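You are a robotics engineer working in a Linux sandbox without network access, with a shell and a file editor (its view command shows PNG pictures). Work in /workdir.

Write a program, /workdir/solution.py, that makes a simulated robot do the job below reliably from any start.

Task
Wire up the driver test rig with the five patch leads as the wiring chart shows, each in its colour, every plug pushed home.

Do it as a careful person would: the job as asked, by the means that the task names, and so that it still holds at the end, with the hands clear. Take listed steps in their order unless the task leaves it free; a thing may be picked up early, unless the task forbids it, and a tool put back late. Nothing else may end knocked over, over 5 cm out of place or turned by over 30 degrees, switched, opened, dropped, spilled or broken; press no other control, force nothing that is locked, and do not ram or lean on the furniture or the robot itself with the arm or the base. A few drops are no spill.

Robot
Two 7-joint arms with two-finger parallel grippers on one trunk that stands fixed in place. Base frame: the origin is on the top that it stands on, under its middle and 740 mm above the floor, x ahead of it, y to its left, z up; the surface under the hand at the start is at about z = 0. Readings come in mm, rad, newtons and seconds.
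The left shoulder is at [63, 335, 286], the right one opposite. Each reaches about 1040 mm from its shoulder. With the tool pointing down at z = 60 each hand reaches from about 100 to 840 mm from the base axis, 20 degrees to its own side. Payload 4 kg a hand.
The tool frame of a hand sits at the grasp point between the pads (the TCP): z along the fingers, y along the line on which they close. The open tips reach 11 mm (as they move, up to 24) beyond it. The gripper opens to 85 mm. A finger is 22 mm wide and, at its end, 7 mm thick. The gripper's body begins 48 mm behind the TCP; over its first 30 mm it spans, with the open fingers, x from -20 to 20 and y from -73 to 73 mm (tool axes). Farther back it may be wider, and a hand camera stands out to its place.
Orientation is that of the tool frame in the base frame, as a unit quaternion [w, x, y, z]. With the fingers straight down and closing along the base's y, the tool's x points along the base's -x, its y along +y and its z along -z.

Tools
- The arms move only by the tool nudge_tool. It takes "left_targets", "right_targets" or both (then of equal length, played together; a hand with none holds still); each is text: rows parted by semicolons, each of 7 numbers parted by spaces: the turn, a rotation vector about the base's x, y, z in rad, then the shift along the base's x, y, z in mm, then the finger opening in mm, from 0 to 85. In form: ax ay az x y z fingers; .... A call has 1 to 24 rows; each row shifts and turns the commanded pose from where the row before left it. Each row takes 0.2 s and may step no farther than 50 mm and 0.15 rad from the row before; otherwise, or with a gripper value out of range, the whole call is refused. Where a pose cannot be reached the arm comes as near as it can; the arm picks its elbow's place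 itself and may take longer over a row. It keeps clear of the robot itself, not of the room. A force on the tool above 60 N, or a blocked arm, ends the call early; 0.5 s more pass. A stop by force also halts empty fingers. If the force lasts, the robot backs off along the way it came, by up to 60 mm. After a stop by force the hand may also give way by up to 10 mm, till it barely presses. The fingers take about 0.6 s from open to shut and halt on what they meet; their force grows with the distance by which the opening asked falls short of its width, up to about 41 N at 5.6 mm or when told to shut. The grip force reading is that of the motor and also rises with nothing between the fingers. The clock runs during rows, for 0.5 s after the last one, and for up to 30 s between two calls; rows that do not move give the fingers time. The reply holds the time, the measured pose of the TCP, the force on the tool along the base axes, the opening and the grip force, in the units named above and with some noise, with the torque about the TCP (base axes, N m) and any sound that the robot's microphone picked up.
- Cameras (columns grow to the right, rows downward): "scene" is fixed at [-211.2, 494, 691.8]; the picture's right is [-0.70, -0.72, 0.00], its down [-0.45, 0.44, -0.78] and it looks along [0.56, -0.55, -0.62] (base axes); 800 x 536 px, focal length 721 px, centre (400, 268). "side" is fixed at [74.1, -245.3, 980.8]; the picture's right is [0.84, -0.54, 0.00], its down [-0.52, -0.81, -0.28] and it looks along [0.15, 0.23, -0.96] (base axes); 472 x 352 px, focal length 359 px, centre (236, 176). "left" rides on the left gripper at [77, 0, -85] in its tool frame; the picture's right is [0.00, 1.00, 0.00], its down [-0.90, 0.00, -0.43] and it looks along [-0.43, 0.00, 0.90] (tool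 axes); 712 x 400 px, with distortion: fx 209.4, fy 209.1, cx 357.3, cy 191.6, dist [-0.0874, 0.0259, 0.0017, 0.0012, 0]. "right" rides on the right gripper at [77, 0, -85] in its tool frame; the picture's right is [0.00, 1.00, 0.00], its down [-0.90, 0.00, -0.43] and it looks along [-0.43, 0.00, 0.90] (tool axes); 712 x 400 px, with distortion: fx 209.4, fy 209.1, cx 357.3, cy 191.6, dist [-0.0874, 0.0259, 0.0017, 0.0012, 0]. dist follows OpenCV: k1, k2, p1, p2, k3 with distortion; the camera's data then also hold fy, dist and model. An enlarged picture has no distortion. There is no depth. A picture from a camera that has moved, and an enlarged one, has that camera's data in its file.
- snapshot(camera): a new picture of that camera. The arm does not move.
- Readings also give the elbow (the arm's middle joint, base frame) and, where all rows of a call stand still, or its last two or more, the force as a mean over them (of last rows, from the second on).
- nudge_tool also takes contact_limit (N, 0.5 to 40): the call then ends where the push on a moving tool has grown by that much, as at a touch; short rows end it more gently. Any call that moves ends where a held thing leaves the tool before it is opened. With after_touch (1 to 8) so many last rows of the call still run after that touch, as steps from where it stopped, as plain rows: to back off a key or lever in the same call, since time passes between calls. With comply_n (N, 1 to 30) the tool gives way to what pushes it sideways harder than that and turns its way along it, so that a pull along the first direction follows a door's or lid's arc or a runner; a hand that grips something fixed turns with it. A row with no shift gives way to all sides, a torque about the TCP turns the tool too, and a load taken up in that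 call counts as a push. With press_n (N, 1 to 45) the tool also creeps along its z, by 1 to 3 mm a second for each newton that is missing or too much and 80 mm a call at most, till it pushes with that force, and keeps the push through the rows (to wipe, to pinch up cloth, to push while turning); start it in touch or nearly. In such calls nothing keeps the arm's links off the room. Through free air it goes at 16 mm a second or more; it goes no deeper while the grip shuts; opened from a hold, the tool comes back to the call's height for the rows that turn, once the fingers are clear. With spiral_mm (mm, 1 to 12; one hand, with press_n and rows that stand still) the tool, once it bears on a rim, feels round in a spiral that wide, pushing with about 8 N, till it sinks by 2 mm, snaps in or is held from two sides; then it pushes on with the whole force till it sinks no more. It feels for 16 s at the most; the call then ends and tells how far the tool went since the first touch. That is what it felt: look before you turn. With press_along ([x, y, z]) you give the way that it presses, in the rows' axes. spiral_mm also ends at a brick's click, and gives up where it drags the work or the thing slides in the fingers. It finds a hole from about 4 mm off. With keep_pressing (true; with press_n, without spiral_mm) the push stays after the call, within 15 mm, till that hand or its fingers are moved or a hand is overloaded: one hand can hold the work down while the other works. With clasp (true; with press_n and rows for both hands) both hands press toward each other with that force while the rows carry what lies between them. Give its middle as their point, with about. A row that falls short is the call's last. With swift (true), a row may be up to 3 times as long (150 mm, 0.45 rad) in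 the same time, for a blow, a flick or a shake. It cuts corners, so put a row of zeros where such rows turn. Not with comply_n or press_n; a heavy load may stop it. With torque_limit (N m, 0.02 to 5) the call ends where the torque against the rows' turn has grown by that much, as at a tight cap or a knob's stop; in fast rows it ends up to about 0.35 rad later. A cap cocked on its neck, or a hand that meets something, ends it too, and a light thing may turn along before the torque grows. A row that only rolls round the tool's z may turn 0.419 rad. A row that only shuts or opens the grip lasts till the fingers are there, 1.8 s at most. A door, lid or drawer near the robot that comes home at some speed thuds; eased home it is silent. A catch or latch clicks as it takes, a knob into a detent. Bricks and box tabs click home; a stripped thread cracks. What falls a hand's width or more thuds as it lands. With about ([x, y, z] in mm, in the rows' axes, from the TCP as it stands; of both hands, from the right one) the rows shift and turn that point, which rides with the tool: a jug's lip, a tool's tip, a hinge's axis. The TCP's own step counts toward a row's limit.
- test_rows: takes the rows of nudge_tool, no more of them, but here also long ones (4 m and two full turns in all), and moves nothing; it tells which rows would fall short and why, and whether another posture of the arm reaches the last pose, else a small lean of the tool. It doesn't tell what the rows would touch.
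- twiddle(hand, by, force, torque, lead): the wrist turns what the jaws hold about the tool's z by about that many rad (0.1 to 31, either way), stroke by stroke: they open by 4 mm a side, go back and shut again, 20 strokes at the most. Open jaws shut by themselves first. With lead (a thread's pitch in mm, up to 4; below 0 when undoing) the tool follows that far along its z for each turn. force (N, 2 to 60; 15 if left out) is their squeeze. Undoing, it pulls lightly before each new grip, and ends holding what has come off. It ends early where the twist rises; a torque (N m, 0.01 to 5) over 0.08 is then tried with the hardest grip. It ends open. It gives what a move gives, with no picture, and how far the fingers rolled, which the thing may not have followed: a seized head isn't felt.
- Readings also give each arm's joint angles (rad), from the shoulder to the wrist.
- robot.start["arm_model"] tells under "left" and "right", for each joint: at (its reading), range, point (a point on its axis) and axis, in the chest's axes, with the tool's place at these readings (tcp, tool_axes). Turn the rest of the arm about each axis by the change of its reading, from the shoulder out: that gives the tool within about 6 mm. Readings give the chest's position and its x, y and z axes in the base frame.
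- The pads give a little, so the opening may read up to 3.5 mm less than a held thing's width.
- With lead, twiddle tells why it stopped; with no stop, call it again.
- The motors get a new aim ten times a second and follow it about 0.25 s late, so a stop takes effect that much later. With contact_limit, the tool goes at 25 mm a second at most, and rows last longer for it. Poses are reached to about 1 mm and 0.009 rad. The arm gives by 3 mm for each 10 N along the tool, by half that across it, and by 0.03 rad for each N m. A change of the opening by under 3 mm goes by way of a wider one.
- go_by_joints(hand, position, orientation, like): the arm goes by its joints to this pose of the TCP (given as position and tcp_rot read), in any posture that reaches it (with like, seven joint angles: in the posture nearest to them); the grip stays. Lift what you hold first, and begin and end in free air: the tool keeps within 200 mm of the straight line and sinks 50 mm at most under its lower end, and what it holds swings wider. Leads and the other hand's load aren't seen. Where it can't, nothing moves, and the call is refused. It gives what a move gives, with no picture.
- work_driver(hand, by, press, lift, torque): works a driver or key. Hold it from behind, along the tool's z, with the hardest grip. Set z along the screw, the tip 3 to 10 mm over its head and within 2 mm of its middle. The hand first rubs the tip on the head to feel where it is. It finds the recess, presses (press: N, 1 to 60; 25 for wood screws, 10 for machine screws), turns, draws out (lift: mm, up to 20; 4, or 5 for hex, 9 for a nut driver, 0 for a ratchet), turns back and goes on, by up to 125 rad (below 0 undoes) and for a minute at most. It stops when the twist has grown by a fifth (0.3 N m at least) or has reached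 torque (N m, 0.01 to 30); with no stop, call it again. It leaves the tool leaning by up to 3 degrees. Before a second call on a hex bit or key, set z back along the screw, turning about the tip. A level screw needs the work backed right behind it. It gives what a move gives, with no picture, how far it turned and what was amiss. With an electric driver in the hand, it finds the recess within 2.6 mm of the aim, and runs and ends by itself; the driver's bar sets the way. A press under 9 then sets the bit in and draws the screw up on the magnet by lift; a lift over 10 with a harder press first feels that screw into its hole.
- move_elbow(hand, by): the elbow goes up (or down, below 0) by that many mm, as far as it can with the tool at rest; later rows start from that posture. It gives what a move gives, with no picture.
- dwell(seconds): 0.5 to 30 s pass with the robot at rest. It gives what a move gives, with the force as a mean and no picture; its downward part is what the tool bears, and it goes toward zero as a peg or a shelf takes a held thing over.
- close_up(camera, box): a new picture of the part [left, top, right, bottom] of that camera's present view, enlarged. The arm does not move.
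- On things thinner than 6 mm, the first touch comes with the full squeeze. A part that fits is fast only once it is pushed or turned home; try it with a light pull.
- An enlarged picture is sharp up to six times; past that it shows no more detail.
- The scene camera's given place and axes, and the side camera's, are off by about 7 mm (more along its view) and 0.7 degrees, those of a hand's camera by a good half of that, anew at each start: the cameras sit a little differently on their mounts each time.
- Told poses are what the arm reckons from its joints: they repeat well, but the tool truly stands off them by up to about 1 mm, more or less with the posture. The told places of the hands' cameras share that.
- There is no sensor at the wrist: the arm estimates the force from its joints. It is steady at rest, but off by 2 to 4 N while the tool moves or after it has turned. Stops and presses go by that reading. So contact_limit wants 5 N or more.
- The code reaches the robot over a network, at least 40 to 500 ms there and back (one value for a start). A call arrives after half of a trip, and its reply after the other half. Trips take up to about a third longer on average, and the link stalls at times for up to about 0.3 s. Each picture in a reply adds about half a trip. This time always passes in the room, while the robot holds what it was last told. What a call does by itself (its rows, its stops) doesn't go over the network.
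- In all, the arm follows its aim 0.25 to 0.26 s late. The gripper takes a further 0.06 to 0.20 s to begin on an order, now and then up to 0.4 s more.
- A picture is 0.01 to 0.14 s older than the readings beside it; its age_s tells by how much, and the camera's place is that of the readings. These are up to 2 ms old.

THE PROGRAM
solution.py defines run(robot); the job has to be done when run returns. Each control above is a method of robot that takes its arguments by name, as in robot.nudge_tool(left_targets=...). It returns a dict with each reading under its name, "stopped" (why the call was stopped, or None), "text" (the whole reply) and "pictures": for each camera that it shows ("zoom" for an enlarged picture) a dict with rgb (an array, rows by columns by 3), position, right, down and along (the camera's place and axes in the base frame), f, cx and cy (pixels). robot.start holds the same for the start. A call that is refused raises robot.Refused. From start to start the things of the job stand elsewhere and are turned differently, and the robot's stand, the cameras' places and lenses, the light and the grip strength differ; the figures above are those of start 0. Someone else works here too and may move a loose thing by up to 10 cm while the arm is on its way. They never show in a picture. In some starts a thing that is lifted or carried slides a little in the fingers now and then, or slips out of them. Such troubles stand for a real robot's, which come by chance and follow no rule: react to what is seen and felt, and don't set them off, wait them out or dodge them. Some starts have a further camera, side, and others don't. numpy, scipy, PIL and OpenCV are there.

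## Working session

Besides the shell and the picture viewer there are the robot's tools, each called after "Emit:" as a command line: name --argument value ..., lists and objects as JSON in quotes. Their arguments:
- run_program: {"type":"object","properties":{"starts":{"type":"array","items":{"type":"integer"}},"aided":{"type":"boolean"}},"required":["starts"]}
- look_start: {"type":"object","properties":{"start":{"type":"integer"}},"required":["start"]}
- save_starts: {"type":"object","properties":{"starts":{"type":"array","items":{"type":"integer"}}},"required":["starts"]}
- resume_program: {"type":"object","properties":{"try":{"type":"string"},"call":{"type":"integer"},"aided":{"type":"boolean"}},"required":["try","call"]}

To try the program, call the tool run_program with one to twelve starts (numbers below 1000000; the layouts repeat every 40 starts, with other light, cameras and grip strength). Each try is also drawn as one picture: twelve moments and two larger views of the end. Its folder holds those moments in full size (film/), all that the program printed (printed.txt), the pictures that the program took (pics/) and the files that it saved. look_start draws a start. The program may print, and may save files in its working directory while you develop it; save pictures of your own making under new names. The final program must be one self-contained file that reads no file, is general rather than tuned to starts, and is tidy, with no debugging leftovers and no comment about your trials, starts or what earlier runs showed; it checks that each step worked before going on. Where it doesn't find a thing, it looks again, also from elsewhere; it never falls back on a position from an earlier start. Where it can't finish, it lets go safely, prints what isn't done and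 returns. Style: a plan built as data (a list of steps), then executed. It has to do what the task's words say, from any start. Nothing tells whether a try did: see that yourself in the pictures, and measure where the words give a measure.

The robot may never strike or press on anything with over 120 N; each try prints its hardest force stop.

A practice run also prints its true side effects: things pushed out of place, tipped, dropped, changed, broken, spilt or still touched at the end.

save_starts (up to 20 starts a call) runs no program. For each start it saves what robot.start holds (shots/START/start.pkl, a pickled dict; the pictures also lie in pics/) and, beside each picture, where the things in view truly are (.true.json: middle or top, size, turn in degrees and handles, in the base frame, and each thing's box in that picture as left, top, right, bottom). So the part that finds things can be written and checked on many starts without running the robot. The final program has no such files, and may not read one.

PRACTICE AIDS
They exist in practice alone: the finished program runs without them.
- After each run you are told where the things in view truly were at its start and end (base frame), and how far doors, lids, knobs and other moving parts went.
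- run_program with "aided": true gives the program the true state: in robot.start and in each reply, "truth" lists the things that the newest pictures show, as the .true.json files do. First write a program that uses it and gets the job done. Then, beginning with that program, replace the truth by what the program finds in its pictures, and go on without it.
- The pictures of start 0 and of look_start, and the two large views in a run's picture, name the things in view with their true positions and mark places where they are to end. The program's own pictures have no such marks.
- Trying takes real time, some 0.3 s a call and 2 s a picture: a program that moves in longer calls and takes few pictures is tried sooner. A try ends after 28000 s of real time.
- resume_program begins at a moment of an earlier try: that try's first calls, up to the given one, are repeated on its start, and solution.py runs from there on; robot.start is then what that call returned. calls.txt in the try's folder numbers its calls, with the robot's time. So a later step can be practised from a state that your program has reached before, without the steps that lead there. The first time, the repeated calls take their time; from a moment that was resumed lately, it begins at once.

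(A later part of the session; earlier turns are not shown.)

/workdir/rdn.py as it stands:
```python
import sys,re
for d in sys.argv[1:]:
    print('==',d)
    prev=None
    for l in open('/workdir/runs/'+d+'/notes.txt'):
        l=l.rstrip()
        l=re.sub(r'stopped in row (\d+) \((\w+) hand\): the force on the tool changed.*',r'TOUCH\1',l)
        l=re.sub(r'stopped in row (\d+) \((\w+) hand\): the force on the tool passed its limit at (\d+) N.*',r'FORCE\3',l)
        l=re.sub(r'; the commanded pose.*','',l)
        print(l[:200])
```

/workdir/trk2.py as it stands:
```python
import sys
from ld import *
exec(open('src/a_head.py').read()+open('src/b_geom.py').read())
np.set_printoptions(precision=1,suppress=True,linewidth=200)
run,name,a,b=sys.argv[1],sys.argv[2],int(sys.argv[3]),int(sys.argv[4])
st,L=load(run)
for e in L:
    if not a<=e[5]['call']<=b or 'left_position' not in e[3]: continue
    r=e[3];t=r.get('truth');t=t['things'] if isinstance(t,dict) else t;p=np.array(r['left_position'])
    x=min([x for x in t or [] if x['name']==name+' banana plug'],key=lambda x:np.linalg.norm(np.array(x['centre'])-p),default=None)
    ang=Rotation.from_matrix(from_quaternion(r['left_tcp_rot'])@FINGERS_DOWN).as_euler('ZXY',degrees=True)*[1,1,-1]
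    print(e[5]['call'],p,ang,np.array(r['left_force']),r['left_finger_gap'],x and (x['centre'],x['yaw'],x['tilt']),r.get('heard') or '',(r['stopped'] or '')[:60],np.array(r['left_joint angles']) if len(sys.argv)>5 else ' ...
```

Emit:
run_program --starts '[1011,2014,3018,11001,9031,13030,14033,15006,16008,17013,18032,19034]' --aided true

```text
start 1011: the program ran to its end; ended at 660 s after 247 calls; force stops 0; side effects: none; picture: runs/018_start1011/film.png
truly, at the start (base frame, mm): red patch lead middle [271.0, 68.0, 5.0]; red banana plug middle [195.0, 159.0, 6.0], turned 32.0 degrees; red banana plug middle [228.0, 167.0, 6.0], turned 35.0 degrees; yellow patch lead middle [323.0, -44.0, 2.0]; yellow banana plug middle [330.0, 61.0, 6.0], turned 2.0 degrees; yellow banana plug middle [372.0, 62.0, 6.0], turned 2.0 degrees; black patch lead middle [304.0, -407.0, 2.0]; black banana plug middle [229.0, -320.0, 6.0], turned 30.0 degrees; black banana plug middle [265.0, -299.0, 6.0], turned 30.0 degrees; blue patch lead middle [259.0, 78.0, 2.0]; blue banana plug middle [302.0, 184.0, 6.0], turned -33.0 degrees; blue banana plug middle [338.0, 161.0, 6.0], turned -32.0 degrees; green patch lead middle [397.0, -176.0, 2.0]; green banana plug middle [338.0, -82.0, 6.0], turned 30.0 degrees; green banana plug middle [374.0, -61.0, 6.0], turned 30.0 degrees; wiring chart middle [649.0, -60.0, 133.0], turned -90.0 degrees
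truly, at the end (base frame, mm): red patch lead middle [316.0, 159.0, 18.0]; red banana plug middle [422.0, 231.0, 36.0], turned -90.0 degrees; red banana plug middle [422.0, 101.0, 36.0], turned -90.0 degrees; yellow patch lead middle [358.0, 91.0, 13.0]; yellow banana plug middle [422.0, -26.0, 36.0], turned -90.0 degrees; yellow banana plug middle [422.0, 179.0, 36.0], turned -90.0 degrees; black patch lead middle [316.0, -19.0, 16.0]; black banana plug middle [422.0, 49.0, 36.0], turned -90.0 degrees; black banana plug middle [422.0, -75.0, 36.0], turned -90.0 degrees; blue patch lead middle [324.0, -185.0, 23.0]; blue banana plug middle [422.0, -253.0, 36.0], turned -90.0 degrees; blue banana plug middle [422.0, -129.0, 36.0], turned 90.0 degrees; green patch lead middle [329.0, -247.0, 17.0]; green banana plug middle [422.0, -305.0, 36.0], turned -90.0 degrees; green banana plug middle [422.0, -178.0, 36.0], turned -90.0 degrees; wiring chart middle [649.0, -60.0, 133.0], turned -90.0 degrees
10 []
All five leads are wired.

start 2014: the program ran to its end; ended at 777 s after 293 calls; force stops 0; side effects: none; picture: runs/018_start2014/film.png
truly, at the start (base frame, mm): red patch lead middle [218.0, 266.0, 2.0]; red banana plug middle [170.0, 370.0, 6.0], turned 14.0 degrees; red banana plug middle [211.0, 381.0, 6.0], turned 14.0 degrees; yellow patch lead middle [182.0, 96.0, 2.0]; yellow banana plug middle [124.0, 195.0, 6.0], turned 20.0 degrees; yellow banana plug middle [164.0, 209.0, 6.0], turned 20.0 degrees; black patch lead middle [298.0, -184.0, 2.0]; black banana plug middle [282.0, -70.0, 6.0], turned -3.0 degrees; black banana plug middle [324.0, -72.0, 6.0], turned -3.0 degrees; blue patch lead middle [298.0, 186.0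, 2.0]; blue banana plug middle [261.0, 294.0, 6.0], turned 8.0 degrees; blue banana plug middle [303.0, 300.0, 6.0], turned 8.0 degrees; green patch lead middle [246.0, -88.0, 2.0]; green banana plug middle [234.0, 26.0, 6.0], turned -5.0 degrees; green banana plug middle [276.0, 23.0, 6.0], turned -4.0 degrees; wiring chart middle [599.0, 90.0, 133.0], turned -90.0 degrees
truly, at the end (base frame, mm): red patch lead middle [281.0, 320.0, 21.0]; red banana plug middle [372.0, 381.0, 36.0], turned -90.0 degrees; red banana plug middle [372.0, 251.0, 36.0], turned 90.0 degrees; yellow patch lead middle [321.0, 238.0, 26.0]; yellow banana plug middle [372.0, 124.0, 36.0], turned 90.0 degrees; yellow banana plug middle [372.0, 329.0, 36.0], turned 87.0 degrees; black patch lead middle [265.0, 133.0, 17.0]; black banana plug middle [372.0, 199.0, 36.0], turned -88.0 degrees; black banana plug middle [372.0, 75.0, 36.0], turned -90.0 degrees; blue patch lead middle [267.0, -50.0, 18.0]; blue banana plug middle [372.0, 21.0, 36.0], turned -90.0 degrees; blue banana plug middle [373.0, -103.0, 36.0], turned -89.0 degrees; green patch lead middle [266.0, -93.0, 16.0]; green banana plug middle [372.0, -28.0, 36.0], turned -89.0 degrees; green banana plug middle [373.0, -155.0, 36.0], turned -90.0 degrees; wiring chart middle [599.0, 90.0, 133.0], turned -90.0 degrees
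The yellow lead: the arm was stopped on its way.
10 []
All five leads are wired.

start 3018: the program ran to its end; ended at 664 s after 257 calls; force stops 0; side effects: none; picture: runs/018_start3018/film.png
truly, at the start (base frame, mm): red patch lead middle [165.0, 89.0, 2.0]; red banana plug middle [96.0, 180.0, 6.0], turned 27.0 degrees; red banana plug middle [133.0, 199.0, 6.0], turned 27.0 degrees; yellow patch lead middle [270.0, -125.0, 4.0]; yellow banana plug middle [224.0, -18.0, 6.0], turned 14.0 degrees; yellow banana plug middle [264.0, -12.0, 6.0], turned 11.0 degrees; black patch lead middle [358.0, -488.0, 2.0]; black banana plug middle [319.0, -381.0, 6.0], turned 9.0 degrees; black banana plug middle [361.0, -374.0, 6.0], turned 9.0 degrees; blue patch lead middle [314.0, -86.0, 2.0]; blue banana plug middle [338.0, 26.0, 6.0], turned -17.0 degrees; blue banana plug middle [375.0, 11.0, 6.0], turned -22.0 degrees; green patch lead middle [335.0, -308.0, 2.0]; green banana plug middle [322.0, -205.0, 6.0], turned -1.0 degrees; green banana plug middle [364.0, -206.0, 6.0], turned -1.0 degrees; wiring chart middle [649.0, -110.0, 133.0], turned -90.0 degrees
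truly, at the end (base frame, mm): red patch lead middle [361.0, 112.0, 22.0]; red banana plug middle [422.0, 181.0, 36.0], turned -90.0 degrees; red banana plug middle [422.0, 51.0, 36.0], turned 91.0 degrees; yellow patch lead middle [326.0, 28.0, 16.0]; yellow banana plug middle [422.0, 129.0, 36.0], turned -89.0 degrees; yellow banana plug middle [423.0, -76.0, 36.0], turned -90.0 degrees; black patch lead middle [327.0, -65.0, 18.0]; black banana plug middle [422.0, -125.0, 36.0], turned -89.0 degrees; black banana plug middle [422.0, -1.0, 36.0], turned -90.0 degrees; blue patch lead middle [353.0, -226.0, 27.0]; blue banana plug middle [423.0, -303.0, 36.0], turned -90.0 degrees; blue banana plug middle [423.0, -179.0, 36.0], turned 91.0 degrees; green patch lead middle [398.0, -261.0, 18.0]; green banana plug middle [423.0, -355.0, 36.0], turned -90.0 degrees; green banana plug middle [423.0, -228.0, 36.0], turned -91.0 degrees; wiring chart middle [649.0, -110.0, 133.0], turned -90.0 degrees
10 []
All five leads are wired.

start 11001: the program ran to its end; ended at 655 s after 276 calls; force stops 0; side effects: none; picture: runs/018_start11001/film.png
truly, at the start (base frame, mm): red patch lead middle [146.0, -4.0, 2.0]; red banana plug middle [133.0, 110.0, 6.0], turned -4.0 degrees; red banana plug middle [175.0, 107.0, 6.0], turned -4.0 degrees; yellow patch lead middle [176.0, -127.0, 3.0]; yellow banana plug middle [159.0, -14.0, 6.0], turned -9.0 degrees; yellow banana plug middle [204.0, -15.0, 6.0], turned -3.0 degrees; black patch lead middle [283.0, -485.0, 2.0]; black banana plug middle [332.0, -381.0, 6.0], turned -36.0 degrees; black banana plug middle [366.0, -406.0, 6.0], turned -36.0 degrees; blue patch lead middle [342.0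, -44.0, 2.0]; blue banana plug middle [320.0, 41.0, 6.0], turned 18.0 degrees; blue banana plug middle [360.0, 54.0, 6.0], turned 18.0 degrees; green patch lead middle [302.0, -207.0, 2.0]; green banana plug middle [338.0, -98.0, 6.0], turned -29.0 degrees; green banana plug middle [374.0, -117.0, 6.0], turned -28.0 degrees; wiring chart middle [649.0, -110.0, 133.0], turned -90.0 degrees
truly, at the end (base frame, mm): red patch lead middle [327.0, 113.0, 19.0]; red banana plug middle [422.0, 51.0, 36.0], turned -90.0 degrees; red banana plug middle [422.0, 181.0, 36.0], turned -89.0 degrees; yellow patch lead middle [326.0, 26.0, 17.0]; yellow banana plug middle [422.0, 129.0, 36.0], turned -90.0 degrees; yellow banana plug middle [422.0, -76.0, 36.0], turned -90.0 degrees; black patch lead middle [329.0, -67.0, 16.0]; black banana plug middle [422.0, -125.0, 36.0], turned -91.0 degrees; black banana plug middle [422.0, -1.0, 36.0], turned -90.0 degrees; blue patch lead middle [376.0, -217.0, 26.0]; blue banana plug middle [422.0, -303.0, 36.0], turned -90.0 degrees; blue banana plug middle [422.0, -179.0, 36.0], turned -90.0 degrees; green patch lead middle [328.0, -294.0, 17.0]; green banana plug middle [422.0, -355.0, 36.0], turned -90.0 degrees; green banana plug middle [422.0, -228.0, 36.0], turned -90.0 degrees; wiring chart middle [649.0, -110.0, 133.0], turned -90.0 degrees
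The blue lead: the plug did not snap home.
10 []
All five leads are wired.

start 9031: the program ran to its end; ended at 610 s after 248 calls; force stops 0; side effects: none; picture: runs/018_start9031/film.png
truly, at the start (base frame, mm): red patch lead middle [143.0, 159.0, 2.0]; red banana plug middle [139.0, 273.0, 6.0], turned -9.0 degrees; red banana plug middle [181.0, 267.0, 6.0], turned -9.0 degrees; yellow patch lead middle [219.0, -20.0, 2.0]; yellow banana plug middle [238.0, 93.0, 6.0], turned -20.0 degrees; yellow banana plug middle [277.0, 79.0, 6.0], turned -20.0 degrees; black patch lead middle [305.0, -257.0, 3.0]; black banana plug middle [231.0, -170.0, 6.0], turned 29.0 degrees; black banana plug middle [267.0, -149.0, 6.0], turned 30.0 degrees; blue patch lead middle [319.0, 108.0, 2.0]; blue banana plug middle [302.0, 223.0, 6.0], turned -7.0 degrees; blue banana plug middle [344.0, 218.0, 6.0], turned -7.0 degrees; green patch lead middle [307.0, -266.0, 5.0]; green banana plug middle [345.0, -157.0, 6.0], turned -35.0 degrees; green banana plug middle [382.0, -181.0, 6.0], turned -32.0 degrees; wiring chart middle [642.0, -19.0, 133.0], turned -91.0 degrees
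truly, at the end (base frame, mm): red patch lead middle [371.0, 219.0, 15.0]; red banana plug middle [422.0, 281.0, 36.0], turned -90.0 degrees; red banana plug middle [422.0, 151.0, 36.0], turned 89.0 degrees; yellow patch lead middle [344.0, 125.0, 17.0]; yellow banana plug middle [422.0, 24.0, 36.0], turned -89.0 degrees; yellow banana plug middle [422.0, 229.0, 36.0], turned -87.0 degrees; black patch lead middle [317.0, 35.0, 16.0]; black banana plug middle [422.0, 99.0, 36.0], turned -90.0 degrees; black banana plug middle [422.0, -25.0, 36.0], turned -91.0 degrees; blue patch lead middle [315.0, -147.0, 19.0]; blue banana plug middle [422.0, -79.0, 36.0], turned -90.0 degrees; blue banana plug middle [422.0, -203.0, 36.0], turned -89.0 degrees; green patch lead middle [332.0, -191.0, 18.0]; green banana plug middle [423.0, -255.0, 36.0], turned -90.0 degrees; green banana plug middle [423.0, -128.0, 36.0], turned -89.0 degrees; wiring chart middle [642.0, -19.0, 133.0], turned -91.0 degrees
10 []
All five leads are wired.

start 13030: the program ran to its end; ended at 602 s after 259 calls; force stops 0; side effects: none; picture: runs/018_start13030/film.png
truly, at the start (base frame, mm): red patch lead middle [200.0, 65.0, 2.0]; red banana plug middle [131.0, 157.0, 6.0], turned 26.0 degrees; red banana plug middle [169.0, 175.0, 6.0], turned 26.0 degrees; yellow patch lead middle [319.0, -120.0, 3.0]; yellow banana plug middle [335.0, -16.0, 6.0], turned -3.0 degrees; yellow banana plug middle [376.0, -18.0, 6.0], turned -3.0 degrees; black patch lead middle [237.0, -385.0, 2.0]; black banana plug middle [211.0, -273.0, 6.0], turned 2.0 degrees; black banana plug middle [253.0, -271.0, 6.0], turned 2.0 degrees; blue patch lead middle [353.0, -5.0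, 2.0]; blue banana plug middle [362.0, 88.0, 6.0], turned 11.0 degrees; blue banana plug middle [404.0, 96.0, 6.0], turned 11.0 degrees; green patch lead middle [315.0, -239.0, 2.0]; green banana plug middle [340.0, -125.0, 6.0], turned -28.0 degrees; green banana plug middle [377.0, -145.0, 6.0], turned -28.0 degrees; wiring chart middle [649.0, -110.0, 133.0], turned -90.0 degrees
truly, at the end (base frame, mm): red patch lead middle [331.0, 108.0, 27.0]; red banana plug middle [422.0, 51.0, 36.0], turned -91.0 degrees; red banana plug middle [422.0, 181.0, 36.0], turned -89.0 degrees; yellow patch lead middle [344.0, 26.0, 19.0]; yellow banana plug middle [422.0, -76.0, 36.0], turned -90.0 degrees; yellow banana plug middle [422.0, 129.0, 36.0], turned -89.0 degrees; black patch lead middle [334.0, -50.0, 32.0]; black banana plug middle [422.0, -125.0, 36.0], turned -89.0 degrees; black banana plug middle [422.0, -1.0, 36.0], turned 90.0 degrees; blue patch lead middle [328.0, -255.0, 23.0]; blue banana plug middle [422.0, -303.0, 36.0], turned 89.0 degrees; blue banana plug middle [422.0, -179.0, 36.0], turned 92.0 degrees; green patch lead middle [316.0, -300.0, 17.0]; green banana plug middle [422.0, -228.0, 36.0], turned -89.0 degrees; green banana plug middle [422.0, -355.0, 36.0], turned -90.0 degrees; wiring chart middle [649.0, -110.0, 133.0], turned -90.0 degrees
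10 []
All five leads are wired.

start 14033: the program ran to its end; ended at 622 s after 243 calls; force stops 0; side effects: none; picture: runs/018_start14033/film.png
truly, at the start (base frame, mm): red patch lead middle [200.0, 133.0, 2.0]; red banana plug middle [138.0, 230.0, 6.0], turned 22.0 degrees; red banana plug middle [177.0, 246.0, 6.0], turned 22.0 degrees; yellow patch lead middle [167.0, -73.0, 2.0]; yellow banana plug middle [181.0, 40.0, 6.0], turned -18.0 degrees; yellow banana plug middle [221.0, 28.0, 6.0], turned -18.0 degrees; black patch lead middle [271.0, -276.0, 2.0]; black banana plug middle [236.0, -167.0, 6.0], turned 7.0 degrees; black banana plug middle [278.0, -162.0, 6.0], turned 7.0 degrees; blue patch lead middle [398.0, 134.0, 2.0]; blue banana plug middle [344.0, 233.0, 6.0], turned 22.0 degrees; blue banana plug middle [383.0, 249.0, 6.0], turned 22.0 degrees; green patch lead middle [327.0, -164.0, 2.0]; green banana plug middle [291.0, -56.0, 6.0], turned 8.0 degrees; green banana plug middle [332.0, -50.0, 6.0], turned 8.0 degrees; wiring chart middle [650.0, -25.0, 133.0], turned -90.0 degrees
truly, at the end (base frame, mm): red patch lead middle [363.0, 219.0, 18.0]; red banana plug middle [422.0, 281.0, 36.0], turned -88.0 degrees; red banana plug middle [422.0, 151.0, 36.0], turned 91.0 degrees; yellow patch lead middle [326.0, 125.0, 16.0]; yellow banana plug middle [422.0, 229.0, 36.0], turned -89.0 degrees; yellow banana plug middle [422.0, 24.0, 36.0], turned -90.0 degrees; black patch lead middle [319.0, 30.0, 17.0]; black banana plug middle [422.0, -25.0, 36.0], turned -90.0 degrees; black banana plug middle [422.0, 99.0, 36.0], turned 90.0 degrees; blue patch lead middle [327.0, -144.0, 18.0]; blue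 banana plug middle [423.0, -203.0, 36.0], turned -90.0 degrees; blue banana plug middle [423.0, -79.0, 36.0], turned -91.0 degrees; green patch lead middle [328.0, -190.0, 17.0]; green banana plug middle [423.0, -255.0, 36.0], turned -90.0 degrees; green banana plug middle [423.0, -128.0, 36.0], turned -89.0 degrees; wiring chart middle [650.0, -25.0, 133.0], turned -90.0 degrees
10 []
All five leads are wired.

start 15006: the program ran to its end; ended at 606 s after 266 calls; force stops 0; side effects: none; picture: runs/018_start15006/film.png
truly, at the start (base frame, mm): red patch lead middle [166.0, 77.0, 2.0]; red banana plug middle [96.0, 170.0, 6.0], turned 8.0 degrees; red banana plug middle [138.0, 176.0, 6.0], turned 8.0 degrees; yellow patch lead middle [154.0, -101.0, 2.0]; yellow banana plug middle [164.0, 14.0, 6.0], turned -15.0 degrees; yellow banana plug middle [204.0, 2.0, 6.0], turned -15.0 degrees; black patch lead middle [205.0, -329.0, 2.0]; black banana plug middle [153.0, -226.0, 6.0], turned 16.0 degrees; black banana plug middle [194.0, -214.0, 6.0], turned 16.0 degrees; blue patch lead middle [255.0, 53.0, 2.0]; blue banana plug middle [268.0, 168.0, 6.0], turned -22.0 degrees; blue banana plug middle [307.0, 153.0, 6.0], turned -22.0 degrees; green patch lead middle [267.0, -170.0, 2.0]; green banana plug middle [269.0, -56.0, 6.0], turned -11.0 degrees; green banana plug middle [310.0, -64.0, 6.0], turned -11.0 degrees; wiring chart middle [599.0, -60.0, 133.0], turned -90.0 degrees
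truly, at the end (base frame, mm): red patch lead middle [270.0, 148.0, 17.0]; red banana plug middle [372.0, 231.0, 36.0], turned -89.0 degrees; red banana plug middle [372.0, 101.0, 36.0], turned -91.0 degrees; yellow patch lead middle [279.0, 79.0, 20.0]; yellow banana plug middle [372.0, -26.0, 36.0], turned -89.0 degrees; yellow banana plug middle [372.0, 179.0, 36.0], turned 90.0 degrees; black patch lead middle [302.0, 21.0, 19.0]; black banana plug middle [373.0, -75.0, 36.0], turned -90.0 degrees; black banana plug middle [372.0, 49.0, 36.0], turned -90.0 degrees; blue patch lead middle [266.0, -195.0, 17.0]; blue banana plug middle [373.0, -129.0, 36.0], turned -90.0 degrees; blue banana plug middle [373.0, -253.0, 36.0], turned -89.0 degrees; green patch lead middle [336.0, -222.0, 14.0]; green banana plug middle [373.0, -305.0, 36.0], turned -90.0 degrees; green banana plug middle [373.0, -178.0, 36.0], turned -90.0 degrees; wiring chart middle [599.0, -60.0, 133.0], turned -90.0 degrees
The black lead: the arm was stopped on its way.
10 ['thud']
All five leads are wired.

start 16008: the program ran to its end; ended at 967 s after 456 calls; force stops 1, the hardest at 67 N; side effects: none; picture: runs/018_start16008/film.png
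truly, at the start (base frame, mm): red patch lead middle [82.0, 107.0, 2.0]; red banana plug middle [99.0, 220.0, 6.0], turned -19.0 degrees; red banana plug middle [139.0, 206.0, 6.0], turned -19.0 degrees; yellow patch lead middle [220.0, -161.0, 2.0]; yellow banana plug middle [145.0, -75.0, 6.0], turned 30.0 degrees; yellow banana plug middle [182.0, -54.0, 6.0], turned 30.0 degrees; black patch lead middle [263.0, -377.0, 2.0]; black banana plug middle [183.0, -295.0, 6.0], turned 34.0 degrees; black banana plug middle [218.0, -272.0, 6.0], turned 34.0 degrees; blue patch lead middle [270.0, -47.0, 2.0]; blue banana plug middle [258.0, 58.0, 6.0], turned -32.0 degrees; blue banana plug middle [294.0, 36.0, 6.0], turned -32.0 degrees; green patch lead middle [255.0, -228.0, 3.0]; green banana plug middle [237.0, -113.0, 6.0], turned -7.0 degrees; green banana plug middle [278.0, -118.0, 6.0], turned -7.0 degrees; wiring chart middle [599.0, -60.0, 133.0], turned -90.0 degrees
truly, at the end (base frame, mm): red patch lead middle [287.0, 173.0, 27.0]; red banana plug middle [372.0, 231.0, 36.0], turned -90.0 degrees; red banana plug middle [372.0, 101.0, 36.0], turned -90.0 degrees; yellow patch lead middle [283.0, 58.0, 50.0]; yellow banana plug middle [372.0, 179.0, 36.0], turned -89.0 degrees; yellow banana plug middle [372.0, -26.0, 36.0], turned -90.0 degrees; black patch lead middle [271.0, -25.0, 40.0]; black banana plug middle [372.0, -75.0, 36.0], turned -90.0 degrees; black banana plug middle [372.0, 49.0, 36.0], turned 90.0 degrees; blue patch lead middle [283.0, -226.0, 23.0]; blue banana plug middle [372.0, -129.0, 36.0], turned -88.0 degrees; blue banana plug middle [372.0, -253.0, 36.0], turned -90.0 degrees; green patch lead middle [266.0, -244.0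, 16.0]; green banana plug middle [372.0, -178.0, 36.0], turned -89.0 degrees; green banana plug middle [372.0, -305.0, 36.0], turned -90.0 degrees; wiring chart middle [599.0, -60.0, 133.0], turned -90.0 degrees
The blue lead: the arm was stopped on its way.
The blue lead: the arm was stopped on its way.
The blue lead: the arm was stopped on its way.
10 ['pop']
All five leads are wired.

start 17013: the program ran to its end; ended at 556 s after 246 calls; force stops 0; side effects: none; picture: runs/018_start17013/film.png
truly, at the start (base frame, mm): red patch lead middle [311.0, 159.0, 2.0]; red banana plug middle [332.0, 272.0, 6.0], turned -21.0 degrees; red banana plug middle [371.0, 257.0, 6.0], turned -21.0 degrees; yellow patch lead middle [287.0, -127.0, 2.0]; yellow banana plug middle [219.0, -35.0, 6.0], turned 26.0 degrees; yellow banana plug middle [256.0, -17.0, 6.0], turned 26.0 degrees; black patch lead middle [256.0, -364.0, 2.0]; black banana plug middle [226.0, -254.0, 6.0], turned 5.0 degrees; black banana plug middle [268.0, -250.0, 6.0], turned 5.0 degrees; blue patch lead middle [399.0, -60.0, 2.0]; blue banana plug middle [358.0, 45.0, 6.0], turned 15.0 degrees; blue banana plug middle [399.0, 56.0, 6.0], turned 15.0 degrees; green patch lead middle [402.0, -378.0, 2.0]; green banana plug middle [341.0, -281.0, 6.0], turned 21.0 degrees; green banana plug middle [380.0, -266.0, 6.0], turned 21.0 degrees; wiring chart middle [649.0, -110.0, 133.0], turned -90.0 degrees
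truly, at the end (base frame, mm): red patch lead middle [328.0, 113.0, 17.0]; red banana plug middle [422.0, 51.0, 36.0], turned -90.0 degrees; red banana plug middle [422.0, 181.0, 36.0], turned -89.0 degrees; yellow patch lead middle [343.0, 26.0, 19.0]; yellow banana plug middle [422.0, -76.0, 36.0], turned -89.0 degrees; yellow banana plug middle [422.0, 129.0, 36.0], turned -90.0 degrees; black patch lead middle [319.0, -56.0, 22.0]; black banana plug middle [423.0, -125.0, 36.0], turned -90.0 degrees; black banana plug middle [422.0, -1.0, 36.0], turned 90.0 degrees; blue patch lead middle [322.0, -237.0, 24.0]; blue banana plug middle [423.0, -303.0, 36.0], turned -90.0 degrees; blue banana plug middle [423.0, -179.0, 36.0], turned 90.0 degrees; green patch lead middle [316.0, -291.0, 17.0]; green banana plug middle [423.0, -228.0, 36.0], turned -91.0 degrees; green banana plug middle [423.0, -355.0, 36.0], turned -90.0 degrees; wiring chart middle [649.0, -110.0, 133.0], turned -90.0 degrees
10 []
All five leads are wired.

start 18032: the program ran to its end; ended at 631 s after 244 calls; force stops 0; side effects: none; picture: runs/018_start18032/film.png
truly, at the start (base frame, mm): red patch lead middle [121.0, 103.0, 2.0]; red banana plug middle [135.0, 216.0, 6.0], turned -18.0 degrees; red banana plug middle [175.0, 203.0, 6.0], turned -18.0 degrees; yellow patch lead middle [213.0, -43.0, 2.0]; yellow banana plug middle [232.0, 71.0, 6.0], turned -20.0 degrees; yellow banana plug middle [271.0, 56.0, 6.0], turned -20.0 degrees; black patch lead middle [231.0, -252.0, 2.0]; black banana plug middle [213.0, -139.0, 6.0], turned -2.0 degrees; black banana plug middle [255.0, -140.0, 6.0], turned -2.0 degrees; blue patch lead middle [340.0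, 114.0, 2.0]; blue banana plug middle [291.0, 217.0, 6.0], turned 14.0 degrees; blue banana plug middle [332.0, 228.0, 6.0], turned 14.0 degrees; green patch lead middle [377.0, -191.0, 2.0]; green banana plug middle [334.0, -85.0, 6.0], turned 11.0 degrees; green banana plug middle [375.0, -77.0, 6.0], turned 11.0 degrees; wiring chart middle [649.0, -10.0, 133.0], turned -90.0 degrees
truly, at the end (base frame, mm): red patch lead middle [364.0, 220.0, 15.0]; red banana plug middle [422.0, 281.0, 36.0], turned -90.0 degrees; red banana plug middle [422.0, 151.0, 36.0], turned 130.0 degrees; yellow patch lead middle [344.0, 126.0, 18.0]; yellow banana plug middle [422.0, 24.0, 36.0], turned -90.0 degrees; yellow banana plug middle [422.0, 229.0, 36.0], turned -88.0 degrees; black patch lead middle [327.0, 34.0, 17.0]; black banana plug middle [422.0, -25.0, 36.0], turned -90.0 degrees; black banana plug middle [422.0, 99.0, 36.0], turned -89.0 degrees; blue patch lead middle [315.0, -142.0, 18.0]; blue banana plug middle [423.0, -79.0, 36.0], turned -90.0 degrees; blue banana plug middle [423.0, -203.0, 36.0], turned -90.0 degrees; green patch lead middle [328.0, -194.0, 18.0]; green banana plug middle [423.0, -255.0, 36.0], turned -90.0 degrees; green banana plug middle [423.0, -128.0, 36.0], turned -90.0 degrees; wiring chart middle [649.0, -10.0, 133.0], turned -90.0 degrees
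10 []
All five leads are wired.

start 19034: the program ran to its end; ended at 756 s after 282 calls; force stops 0; side effects: none; picture: runs/018_start19034/film.png
truly, at the start (base frame, mm): red patch lead middle [162.0, 155.0, 2.0]; red banana plug middle [196.0, 265.0, 6.0], turned -28.0 degrees; red banana plug middle [233.0, 245.0, 6.0], turned -28.0 degrees; yellow patch lead middle [247.0, -51.0, 2.0]; yellow banana plug middle [185.0, 44.0, 6.0], turned 25.0 degrees; yellow banana plug middle [198.0, 49.0, 6.0], turned 37.0 degrees; black patch lead middle [278.0, -257.0, 2.0]; black banana plug middle [232.0, -152.0, 6.0], turned 13.0 degrees; black banana plug middle [272.0, -143.0, 6.0], turned 14.0 degrees; blue patch lead middle [300.0, 38.0, 2.0]; blue banana plug middle [336.0, 146.0, 6.0], turned -30.0 degrees; blue banana plug middle [373.0, 126.0, 6.0], turned -30.0 degrees; green patch lead middle [394.0, -232.0, 2.0]; green banana plug middle [335.0, -135.0, 6.0], turned 24.0 degrees; green banana plug middle [373.0, -118.0, 6.0], turned 24.0 degrees; wiring chart middle [649.0, -10.0, 133.0], turned -90.0 degrees
truly, at the end (base frame, mm): red patch lead middle [348.0, 230.0, 16.0]; red banana plug middle [422.0, 151.0, 36.0], turned -90.0 degrees; red banana plug middle [422.0, 281.0, 36.0], turned 90.0 degrees; yellow patch lead middle [342.0, 125.0, 22.0]; yellow banana plug middle [422.0, 24.0, 36.0], turned -90.0 degrees; yellow banana plug middle [422.0, 229.0, 36.0], turned -90.0 degrees; black patch lead middle [319.0, 44.0, 22.0]; black banana plug middle [422.0, -25.0, 36.0], turned -89.0 degrees; black banana plug middle [422.0, 99.0, 36.0], turned 90.0 degrees; blue patch lead middle [322.0, -134.0, 24.0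]; blue banana plug middle [422.0, -203.0, 36.0], turned -89.0 degrees; blue banana plug middle [422.0, -79.0, 36.0], turned 90.0 degrees; green patch lead middle [328.0, -191.0, 18.0]; green banana plug middle [422.0, -255.0, 36.0], turned -89.0 degrees; green banana plug middle [422.0, -128.0, 36.0], turned -90.0 degrees; wiring chart middle [649.0, -10.0, 133.0], turned -90.0 degrees
10 []
All five leads are wired.
```

```bash
cd /workdir; for r in 2014 11001 15006 16008; do python3 rdn.py 018_start$r | cut -c1-170 | grep -B5 -A4 "stopped\|ANEW\|TROUBLE" | grep -v "DOUBT\|^--" | head -70; echo ======; done; grep -c ANEW runs/018*/notes.txt
```

```text
244 t673 push 14 depth 16.8 [-15.7 -2.8 3.7] snap False gap 11.5
245 t674 push 15 depth 16.8 [-18.5 -2.5 2.1] None False gap 11.5
253 t684 choose yellow [[[167.6 80.1] -114.9 1.40]] 1.01
256 t694 grasp (plug yellow [166.2 80.1] -114.3 1.50) cost 0.15 firm True
259 t700 grip [170.2 88.9 25.8 245.7 3. 0. ] 24 gap 11.2
260 t702 stopped stopped in row 3 (left hand): the held thing left the tool
260 t702 holding the arm was stopped on its way 0.00 [170.8 90.4 65. 245.8 3.3 0.2]
261 t704 TROUBLE the arm was stopped on its way
269 t718 choose yellow [[[166.3 79.6] -115.7 1.40]] 3.00
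272 t729 grasp (plug yellow [164.6 79.2] -114.9 1.50) cost 0.15 firm True
275 t734 grip [168.6 87.9 25.8 245.1 3. 0. ] 24 gap 11.2
279 t754 held [-1. 0.2 -1.8] 0.61
======
45 t76 grasp (plug blue [ 276.1 -161.5] -142.7 1.47) cost 2.99 firm True
48 t81 grip [ 281.4 -157.5 25.8 217.3 3. 0. ] 24 gap 11.2
52 t94 held [-0.4 0.5 -2. ] 0.70
54 t99 enter 6 rise 1.00 roll 0.00 depth 8.30 [-4.4 1.9 -2.9] gap 11.2 tilt 5.12
55 t101 push 14 depth 13.4 [-13.1 2.3 3.8] None False gap 11.2
60 t108 ANEW 6 out 3.00 tilt 12.0 gap 11.2 [ 2.4 -0.2 2. ]
61 t110 push 14 depth 13.6 [-15.7 6.7 6.4] None False gap 11.2
62 t111 push 20 depth 13.9 [-23.5 11.9 9.6] None False gap 11.2
63 t112 push 27 depth 13.9 [-30.1 13.8 12.3] None False gap 11.2
64 t114 PULL 6
65 t118 holding the plug did not snap home 11.2 [ 370.2 -176. 54.4 -0. 12.2 -0.1]
66 t119 put down [ 335.9 -267.7 27.8 67.3 3. 0. ]
68 t131 TROUBLE the plug did not snap home
75 t140 choose blue [[[ 281.8 -298.8] 156.1 1.37]] 1.90
78 t147 grasp (plug blue [ 279.4 -299. ] 155.7 1.44) cost 0.22 firm True
81 t152 grip [ 289.5 -300.1 28. 155.7 3. 8. ] 20 gap 11.2
85 t165 held [-0.7 0.2 0. ] 0.69
======
136 t303 held [ 0.9 -0.2 14.2] 0.59
138 t307 enter 1 rise 1.00 roll 0.00 depth 7.67 [-2.3 0.3 -0.3] gap 11.5 tilt 3.00
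139 t308 lever 7.99 [-2.5 1.8 -7.7] gap 11.2
140 t309 levered 7.99 [-4.1 0.7 -5.6] gap 11.2
141 t311 push 14 depth 12.8 [-21.1 0.1 1.9] None False gap 11.2
146 t318 ANEW 1 out 3.19 tilt 12.0 gap 11.2 [0. 2.5 1.7]
147 t320 push 14 depth 18.8 [-13.7 0.3 3.6] snap False gap 11.2
148 t322 push 15 depth 18.8 [-16.8 -1. 5.8] None False gap 11.2
157 t332 choose black [[[ 154.8 -225.4] 106.7 1.33] [[ 195. -214.3] 106.1 1.26]] 1.16
159 t338 grasp (plug black [ 152.7 -224.8] 106.1 1.42) cost 0.00 firm True
162 t343 grip [ 158.4 -233.3 28. 106.1 3. 8. ] 20 gap 11.2
162 t343 landing 5 [-0.00 [145.3 -16.3]]
163 t349 stopped stopped in row 7 (left hand): the held thing left the tool
163 t349 holding the arm was stopped on its way 0.00 [ 172.6 -197.7 147.9 88.7 2.8 6.4]
164 t351 TROUBLE the arm was stopped on its way
169 t358 choose black [[[ 194.7 -213.4] 105.1 1.28] [[ 151.6 -196.7] 97.3 1.28]] 1.13
171 t363 grasp (plug black [ 150.1 -196.1] 97.3 1.39) cost 0.10 firm True
174 t368 grip [ 154.4 -205.4 28. 97.3 3. 8. ] 20 gap 11.2
174 t368 landing 5 [0.00 [145.3 -16.3]]
======
107 t232 held [-1.3 0.8 7.4] 0.66
109 t236 enter 7 rise 1.00 roll 0.00 depth 4.93 [-5.8 1.1 -0.8] gap 11.1 tilt 3.00
110 t238 lever 5.15 [-3.5 -2.4 -7. ] gap 11.1
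111 t239 levered 6.97 [-4.8 -0.4 -6.4] gap 11.1
112 t241 push 14 depth 11.3 [-20. 4.6 0. ] None False gap 11.1
117 t249 ANEW 7 out 4.69 tilt 12.0 gap 11.1 [-0.7 -0.2 0.7]
118 t251 push 14 depth 17.2 [-10.9 1.7 2.6] snap False gap 11.1
119 t252 push 15 depth 17.3 [-15. 3.3 3.7] None False gap 11.1
127 t262 choose yellow [[[183.2 -55.4] 120.6 1.10] [[146.2 -74.8] 120.6 1.07]] 1.41
129 t268 grasp (plug yellow [181.5 -53.2] 120.6 1.47) cost 0.97 firm True
204 t474 push 15 depth 17.0 [-18.5 1.6 2.4] None False gap 11.1
214 t488 choose blue [[[258.2 58.2] 58.2 1.29] [[293.8 36.9] 56.7 1.13]] 0.74
216 t493 grasp (plug blue [258.1 59.1] 57.6 1.41) cost 0.36 firm True
219 t498 grip [252.9 51. 25.8 57.6 3. 0. ] 24 gap 11.1
219 t498 landing 8 [0.17 [225.5 -96.9]]
220 t504 stopped TOUCH7
220 t504 holding the arm was stopped on its way 11.1 [261.1 33.4 135.5 49.6 3.8 0. ]
221 t506 put down [185. 42.2 27.8 57.6 3. 0. ]
222 t508 stopped TOUCH2
223 t513 TROUBLE the arm was stopped on its way
230 t521 choose blue [[[293. 37.] 51.8 1.34] [[248.8 45.6] 52.4 1.29]] 1.86
232 t525 grasp (plug blue [292.9 38. ] 50.6 1.42) cost 1.67 firm True
235 t531 grip [286.8 30.6 25.8 50.6 3. 0. ] 32 gap 11.1
235 t531 landing 8 [0.15 [ 185.4 -176.9]]
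236 t537 stopped TOUCH7
236 t537 holding the arm was stopped on its way 11.1 [283.1 -1.4 140.6 42.8 3.7 0.3]
237 t538 put down [184.9 22.3 27.8 50.6 3. 0. ]
238 t542 stopped TOUCH2
239 t546 TROUBLE the arm was stopped on its way
243 t552 stopped FORCE67
243 t552 overview the arm was stopped on its way
247 t557 choose blue [[[248.5 44.8] 50.6 1.29] [[259.9 9.8] 49.4 1.14]] 2.00
249 t561 grasp (plug blue [263.7 16.1] 47.0 1.18) cost 3.57 firm True
252 t566 grip [257.2 9.1 25.8 47. 3. 0. ] 32 gap 11.1
252 t566 landing 8 [0.17 [ 185.4 -176.9]]
253 t574 stopped TOUCH8
253 t574 holding the arm was stopped on its way 11.1 [258.1 -29.9 159.3 36.6 3.4 0.4]
254 t575 put down [264.8 -77.7 27.8 47. 3. 0. ]
255 t583 TROUBLE the arm was stopped on its way
259 t589 stopped stopped in row 10 (left hand): the arm was blocked
259 t589 overview the arm was stopped on its way
263 t592 choose blue [[[280.1 -63.2] 31.2 1.37] [[248.7 36.3] 54.5 1.21]] 3.13
265 t597 grasp (cable blue [ 248.5 -121. ] 115.0 1.00) cost 0.02 firm False
268 t603 grip [ 248.2 -120.3 24.8 -65. 3. 0. ] 20 gap 2.70
======
runs/018_start1011/notes.txt:0
runs/018_start11001/notes.txt:1
runs/018_start13030/notes.txt:1
runs/018_start14033/notes.txt:0
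runs/018_start15006/notes.txt:1
runs/018_start16008/notes.txt:1
runs/018_start17013/notes.txt:0
runs/018_start18032/notes.txt:0
runs/018_start19034/notes.txt:1
runs/018_start2014/notes.txt:0
runs/018_start3018/notes.txt:0
runs/018_start9031/notes.txt:0
```

```bash
cd /workdir; python3 trk2.py 018_start11001 blue 48 66; python3 trk2.py 018_start16008 blue 218 262; cat mont.py; cat ld.py
```

```text
48 [ 281.2 -157.3   26.9] [-142.7   -0.1    3.1] [-0.9 -0.5  0.8] 11.2 ([276.0, -161.0, 6.0], 123.0, 87)   
49 [ 282.6 -155.6   96. ] [-142.7   -0.1    3.1] [-0.2  0.7 -2.7] 11.2 ([278.0, -159.0, 76.0], 123.0, 87)   
50 [ 337.5 -172.3   96. ] [54.5 -0.1  3.2] [-1.5 -2.2  2.7] 11.2 ([341.0, -168.0, 76.0], -40.0, 88)   
51 [ 356.  -178.3   57.4] [-0.   0.   3.1] [-2.2 -0.8  2.1] 11.2 ([362.0, -178.0, 37.0], -95.0, 87)   
53 [ 394.3 -178.7   57.6] [0.  0.1 5.2] [-1.9 -2.   2.1] 11.2 ([401.0, -179.0, 37.0], -91.0, 90)   
54 [ 408.3 -179.    56.7] [0.  0.1 4.8] [-4.4  1.9 -2.9] 11.2 ([415.0, -179.0, 36.0], -92.0, 89)   
55 [ 413.6 -178.9   56.9] [-0.1  0.3  4.4] [-13.1   2.3   3.8] 11.2 ([420.0, -179.0, 37.0], -93.0, 89)   
56 [ 413.4 -178.7   56.6] [-0.1  0.1  4.8] [-2.6 -2.8 -2.4] 11.2 ([420.0, -179.0, 36.0], -92.0, 89)   
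57 [ 413.3 -178.7   56.5] [-0.  0.  5.] [-0.9 -1.9 -2. ] 11.2 ([420.0, -179.0, 36.0], -91.0, 89)   
58 [ 413.5 -178.6   57.6] [0.  0.1 5. ] [ 2.  -0.4  0.9] 24.0 ([420.0, -179.0, 36.0], -91.0, 89)   
59 [ 407.8 -179.3   51.5] [-0.  -0.3 11.9] [ 1.5 -2.2  1.9] 24.0 ([420.0, -179.0, 36.0], -91.0, 89)   
60 [ 408.  -179.1   51.7] [ 0.1  0.1 12.2] [ 2.4 -0.2  2. ] 11.2 ([420.0, -179.0, 36.0], -90.0, 90)   
61 [ 408.8 -179.4   51.9] [ 0.1  0.6 11.5] [-15.7   6.7   6.4] 11.2 ([421.0, -179.0, 36.0], -92.0, 89)   
62 [ 409.2 -179.5   52.1] [ 0.1  0.8 11.3] [-23.5  11.9   9.6] 11.2 ([421.0, -179.0, 37.0], -92.0, 89)   
63 [ 409.3 -179.5   52.2] [-0.   0.8 10.8] [-30.1  13.8  12.3] 11.2 ([421.0, -179.0, 37.0], -93.0, 88)   
64 [ 408.8 -178.5   51.8] [-0.6 -0.3 11.8] [-0.7 -2.9 -2.2] 11.2 ([420.0, -179.0, 36.0], -92.0, 89)   
65 [ 370.2 -176.    54.4] [-0.  -0.1 12.2] [-0.1  0.5  0.3] 11.2 ([382.0, -176.0, 39.0], -91.0, 90)   
66 [ 370.2 -176.    54.3] [-0.  -0.1 12.2] [-0.2  0.6  1.1] 11.2 ([382.0, -176.0, 39.0], -91.0, 90)   
218 [252.3  50.7  25.7] [57.5  0.1  3.2] [ 0.9 -1.1  0.2] 24.0 ([258.0, 59.0, 6.0], -32.0, 90)   
219 [252.3  50.8  25.8] [57.5  0.1  3.2] [ 1.3 -1.3  0.3] 11.1 ([258.0, 59.0, 6.0], -32.0, 90)   
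220 [261.1  33.4 135.5] [49.6  0.   3.8] [ 4.1  4.5 -5.2] 11.1 ([268.0, 41.0, 115.0], -39.0, 91)  stopped in row 7 (left hand): the force on the tool changed  
221 [261.1  33.3 135.4] [49.7  0.1  3.8] [ 4.3  4.6 -4.9] 11.1 ([268.0, 41.0, 115.0], -39.0, 91)   
222 [244.6  37.1 119. ] [52.6 -0.9  4.1] [ 6.8  0.9 -5. ] 11.1 ([251.0, 45.0, 99.0], -35.0, 91)  stopped in row 2 (left hand): the force on the tool changed  
223 [241.6  37.7  32.5] [52.6 -0.6  3.8] [-0.7 -1.5  2.2] 11.1 ([248.0, 45.0, 13.0], -36.0, 91)   
224 [241.4  37.4  32.2] [52.6 -0.6  3.8] [-0.8 -0.5  2.2] 24.0 ([248.0, 45.0, 6.0], -38.0, 90)   
225 [240.6  36.   53.2] [52.6 -0.6  3.8] [-0.3 -1.   0.5] 24.0 ([248.0, 45.0, 6.0], -38.0, 90)   
226 [237.6  32.7 122.8] [52.6 -0.7  3.7] [ 1.3 -0.7 -0.1] 24.0 ([248.0, 45.0, 6.0], -38.0, 90)   
227 [274.7 -36.6 299.6] [-0.1 -0.1 -4.2] [-1.1  3.7 -1.1] 24.0 ([293.0, 37.0, 6.0], -38.0, 90)   
228 [274.6 -36.6 299.6] [-0.1 -0.1 -4.2] [-1.2  3.7 -0.9] 84.8 ([293.0, 37.0, 6.0], -38.0, 90)   
231 [298.6  44.1 135.4] [51.6  0.1  3.1] [-0.5 -1.1  1.8] 84.8 ([293.0, 37.0, 6.0], -38.0, 90)   
233 [286.5  29.6  49. ] [50.7  0.   3.2] [0.3 0.3 0.9] 31.6 ([293.0, 37.0, 6.0], -38.0, 90)   
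234 [287.1  30.5  26. ] [50.7  0.   3.2] [-0.5 -1.3 -0.9] 31.6 ([293.0, 37.0, 6.0], -38.0, 90)   
235 [287.1  30.7  25.9] [50.7  0.   3.2] [-0.1 -1.4 -0.9] 11.1 ([293.0, 37.0, 6.0], -39.0, 90)   
236 [283.1  -1.4 140.6] [42.8  0.3  3.7] [ 3.1  3.2 -4.7] 11.1 ([290.0, 5.0, 120.0], -46.0, 91)  stopped in row 7 (left hand): the force on the tool changed  
237 [282.5  -1.4 140.3] [43.4 -0.1  3.4] [ 3.2  3.5 -5. ] 11.1 ([289.0, 4.0, 120.0], -46.0, 90)   
238 [259.6   5.7 124.9] [45.9 -1.1  4. ] [ 7.2  0.1 -5.5] 11.1 ([266.0, 12.0, 105.0], -42.0, 91)  stopped in row 2 (left hand): the force on the tool changed  
239 [256.6   6.4  31.8] [45.8 -0.7  3.7] [ 1.5  1.3 -0.2] 11.1 ([263.0, 12.0, 12.0], -43.0, 91)   
240 [256.7   6.3  31.9] [45.8 -0.7  3.7] [ 0.6  0.7 -0.3] 24.0 ([264.0, 15.0, 6.0], -40.0, 90)   
241 [255.5   5.9  52.9] [45.7 -0.8  3.6] [ 0.6  0.4 -2. ] 24.0 ([264.0, 15.0, 6.0], -40.0, 90)   
242 [257.7   5.5 118.4] [46.3 -0.8  4.4] [13.7  1.9 -9.7] 24.0 ([264.0, 15.0, 6.0], -40.0, 90)   
243 [282.7   6.2 173. ] [34.9 -1.   5.5] [ 10.6   0.3 -15.2] 20.5 ([264.0, 15.0, 6.0], -40.0, 90)  stopped in row 5 (left hand): the force on the tool passed i 
244 [274.7 -36.7 300.7] [ 0.  -0.1 -3.8] [ 0.2  2.3 -2.2] 21.3 ([264.0, 15.0, 6.0], -40.0, 90) pop  
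245 [274.8 -36.8 300.3] [-0.   0.  -3.8] [ 0.   2.  -1.9] 84.8 ([264.0, 15.0, 6.0], -40.0, 90)   
248 [266.4  16.8 135.4] [49.4  0.   2.7] [ 1.6 -0.8 -0.7] 84.8 ([264.0, 15.0, 6.0], -40.0, 90)   
250 [255.5   8.1  48.7] [47.3 -0.2  3. ] [ 1.3  0.4 -0.8] 32.4 ([264.0, 15.0, 6.0], -40.0, 90)   
251 [257.5   9.   26.3] [47.3 -0.2  3. ] [-0.2 -0.9  3.1] 32.4 ([264.0, 15.0, 6.0], -40.0, 90)   
252 [255.9  10.8  26.5] [47.   0.3  3.1] [-3.2  1.1  6.3] 11.1 ([263.0, 17.0, 6.0], -44.0, 90)   
253 [258.1 -29.9 159.3] [36.6  0.4  3.4] [ 3.1  4.8 -5.7] 11.1 ([266.0, -24.0, 139.0], -53.0, 90)  stopped in row 8 (left hand): the force on the tool changed  
254 [257.9 -30.8 158.6] [36.3 -0.   3. ] [ 3.   4.  -6.1] 11.1 ([265.0, -25.0, 138.0], -55.0, 90)   
255 [263.6 -79.3  29.4] [47.  -0.   3.2] [1.1 1.4 1.4] 11.1 ([270.0, -72.0, 9.0], -44.0, 90)   
256 [263.6 -79.3  29.5] [46.9 -0.1  3.2] [1.  1.2 1.2] 24.0 ([280.0, -63.0, 6.0], -59.0, 90)   
257 [262.5 -79.4  49.7] [46.9 -0.1  3.2] [ 0.4 -0.7  0.4] 24.0 ([280.0, -63.0, 6.0], -59.0, 90)   
258 [262.8 -77.4 117.4] [47.4  0.2  3.5] [ 4.4  3.9 -2.4] 23.5 ([280.0, -63.0, 6.0], -59.0, 90)   
259 [281.6 -34.3 216.8] [ 2.8  9.1 -5.3] [0.4 1.6 4. ] 24.0 ([280.0, -63.0, 6.0], -59.0, 90)  stopped in row 10 (left hand): the arm was blocked; the comm 
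260 [274.7 -36.8 299.8] [ 0.1 -0.1 -3.9] [ 0.   2.3 -1.6] 24.0 ([280.0, -63.0, 6.0], -59.0, 90)   
261 [275.  -36.6 299.7] [ 0.2  0.  -3.9] [ 0.1  2.  -1.1] 85.3 ([280.0, -63.0, 6.0], -59.0, 90)   
import sys,cv2,numpy as np
def mont(files,cols,out,scale=1.0,labels=None):
    ims=[cv2.imread(f) if isinstance(f,str) else f for f in files]
    ims=[cv2.resize(i,None,fx=scale,fy=scale,interpolation=cv2.INTER_AREA if scale<1 else cv2.INTER_CUBIC) for i in ims]
    h=max(i.shape[0] for i in ims);w=max(i.shape[1] for i in ims)
    rows=(len(ims)+cols-1)//cols
    M=np.zeros((rows*h,cols*w,3),np.uint8)
    for k,i in enumerate(ims):
        r,c=divmod(k,cols);M[r*h:r*h+i.shape[0],c*w:c*w+i.shape[1]]=i
        l=labels[k] if labels else (files[k][-28:] if isinstance(files[k],str) else str(k))
        cv2.putText(M,l,(c*w+3,r*h+12),0,0.4,(0,0,0),3);cv2.putText(M,l,(c*w+3,r*h+12),0,0.4,(0,255,255),1)
    cv2.imwrite(out,M)
if __name__=='__main__':
    mont(sys.argv[4:],int(sys.argv[2]),sys.argv[1],float(sys.argv[3]))
import pickle,numpy as np,glob,cv2
def load(run):
    d=pickle.load(open('/workdir/runs/'+run+'/log.pkl','rb'))
    return d['start'],d['log']
def dec(p):
    p=dict(p)
    if p['rgb'].ndim<3: p['rgb']=cv2.imdecode(p['rgb'],1)
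    return p
def pics(run,tags=None,log=None):
    out=[]
    for name,t,k,r,last,info in (log or load(run)[1]):
        if name in('close_up','snapshot') and (tags is None or t in tags):
            p=dec(list(r['pictures'].values())[0]);p.update(tag=t,hand=k['camera'],last=last,truth=r.get('truth'),info=info,call=info['call'],box=k.get('box'));out.append(p)
    return out
def bgr(p): return np.ascontiguousarray(p['rgb'][...,::-1])
```

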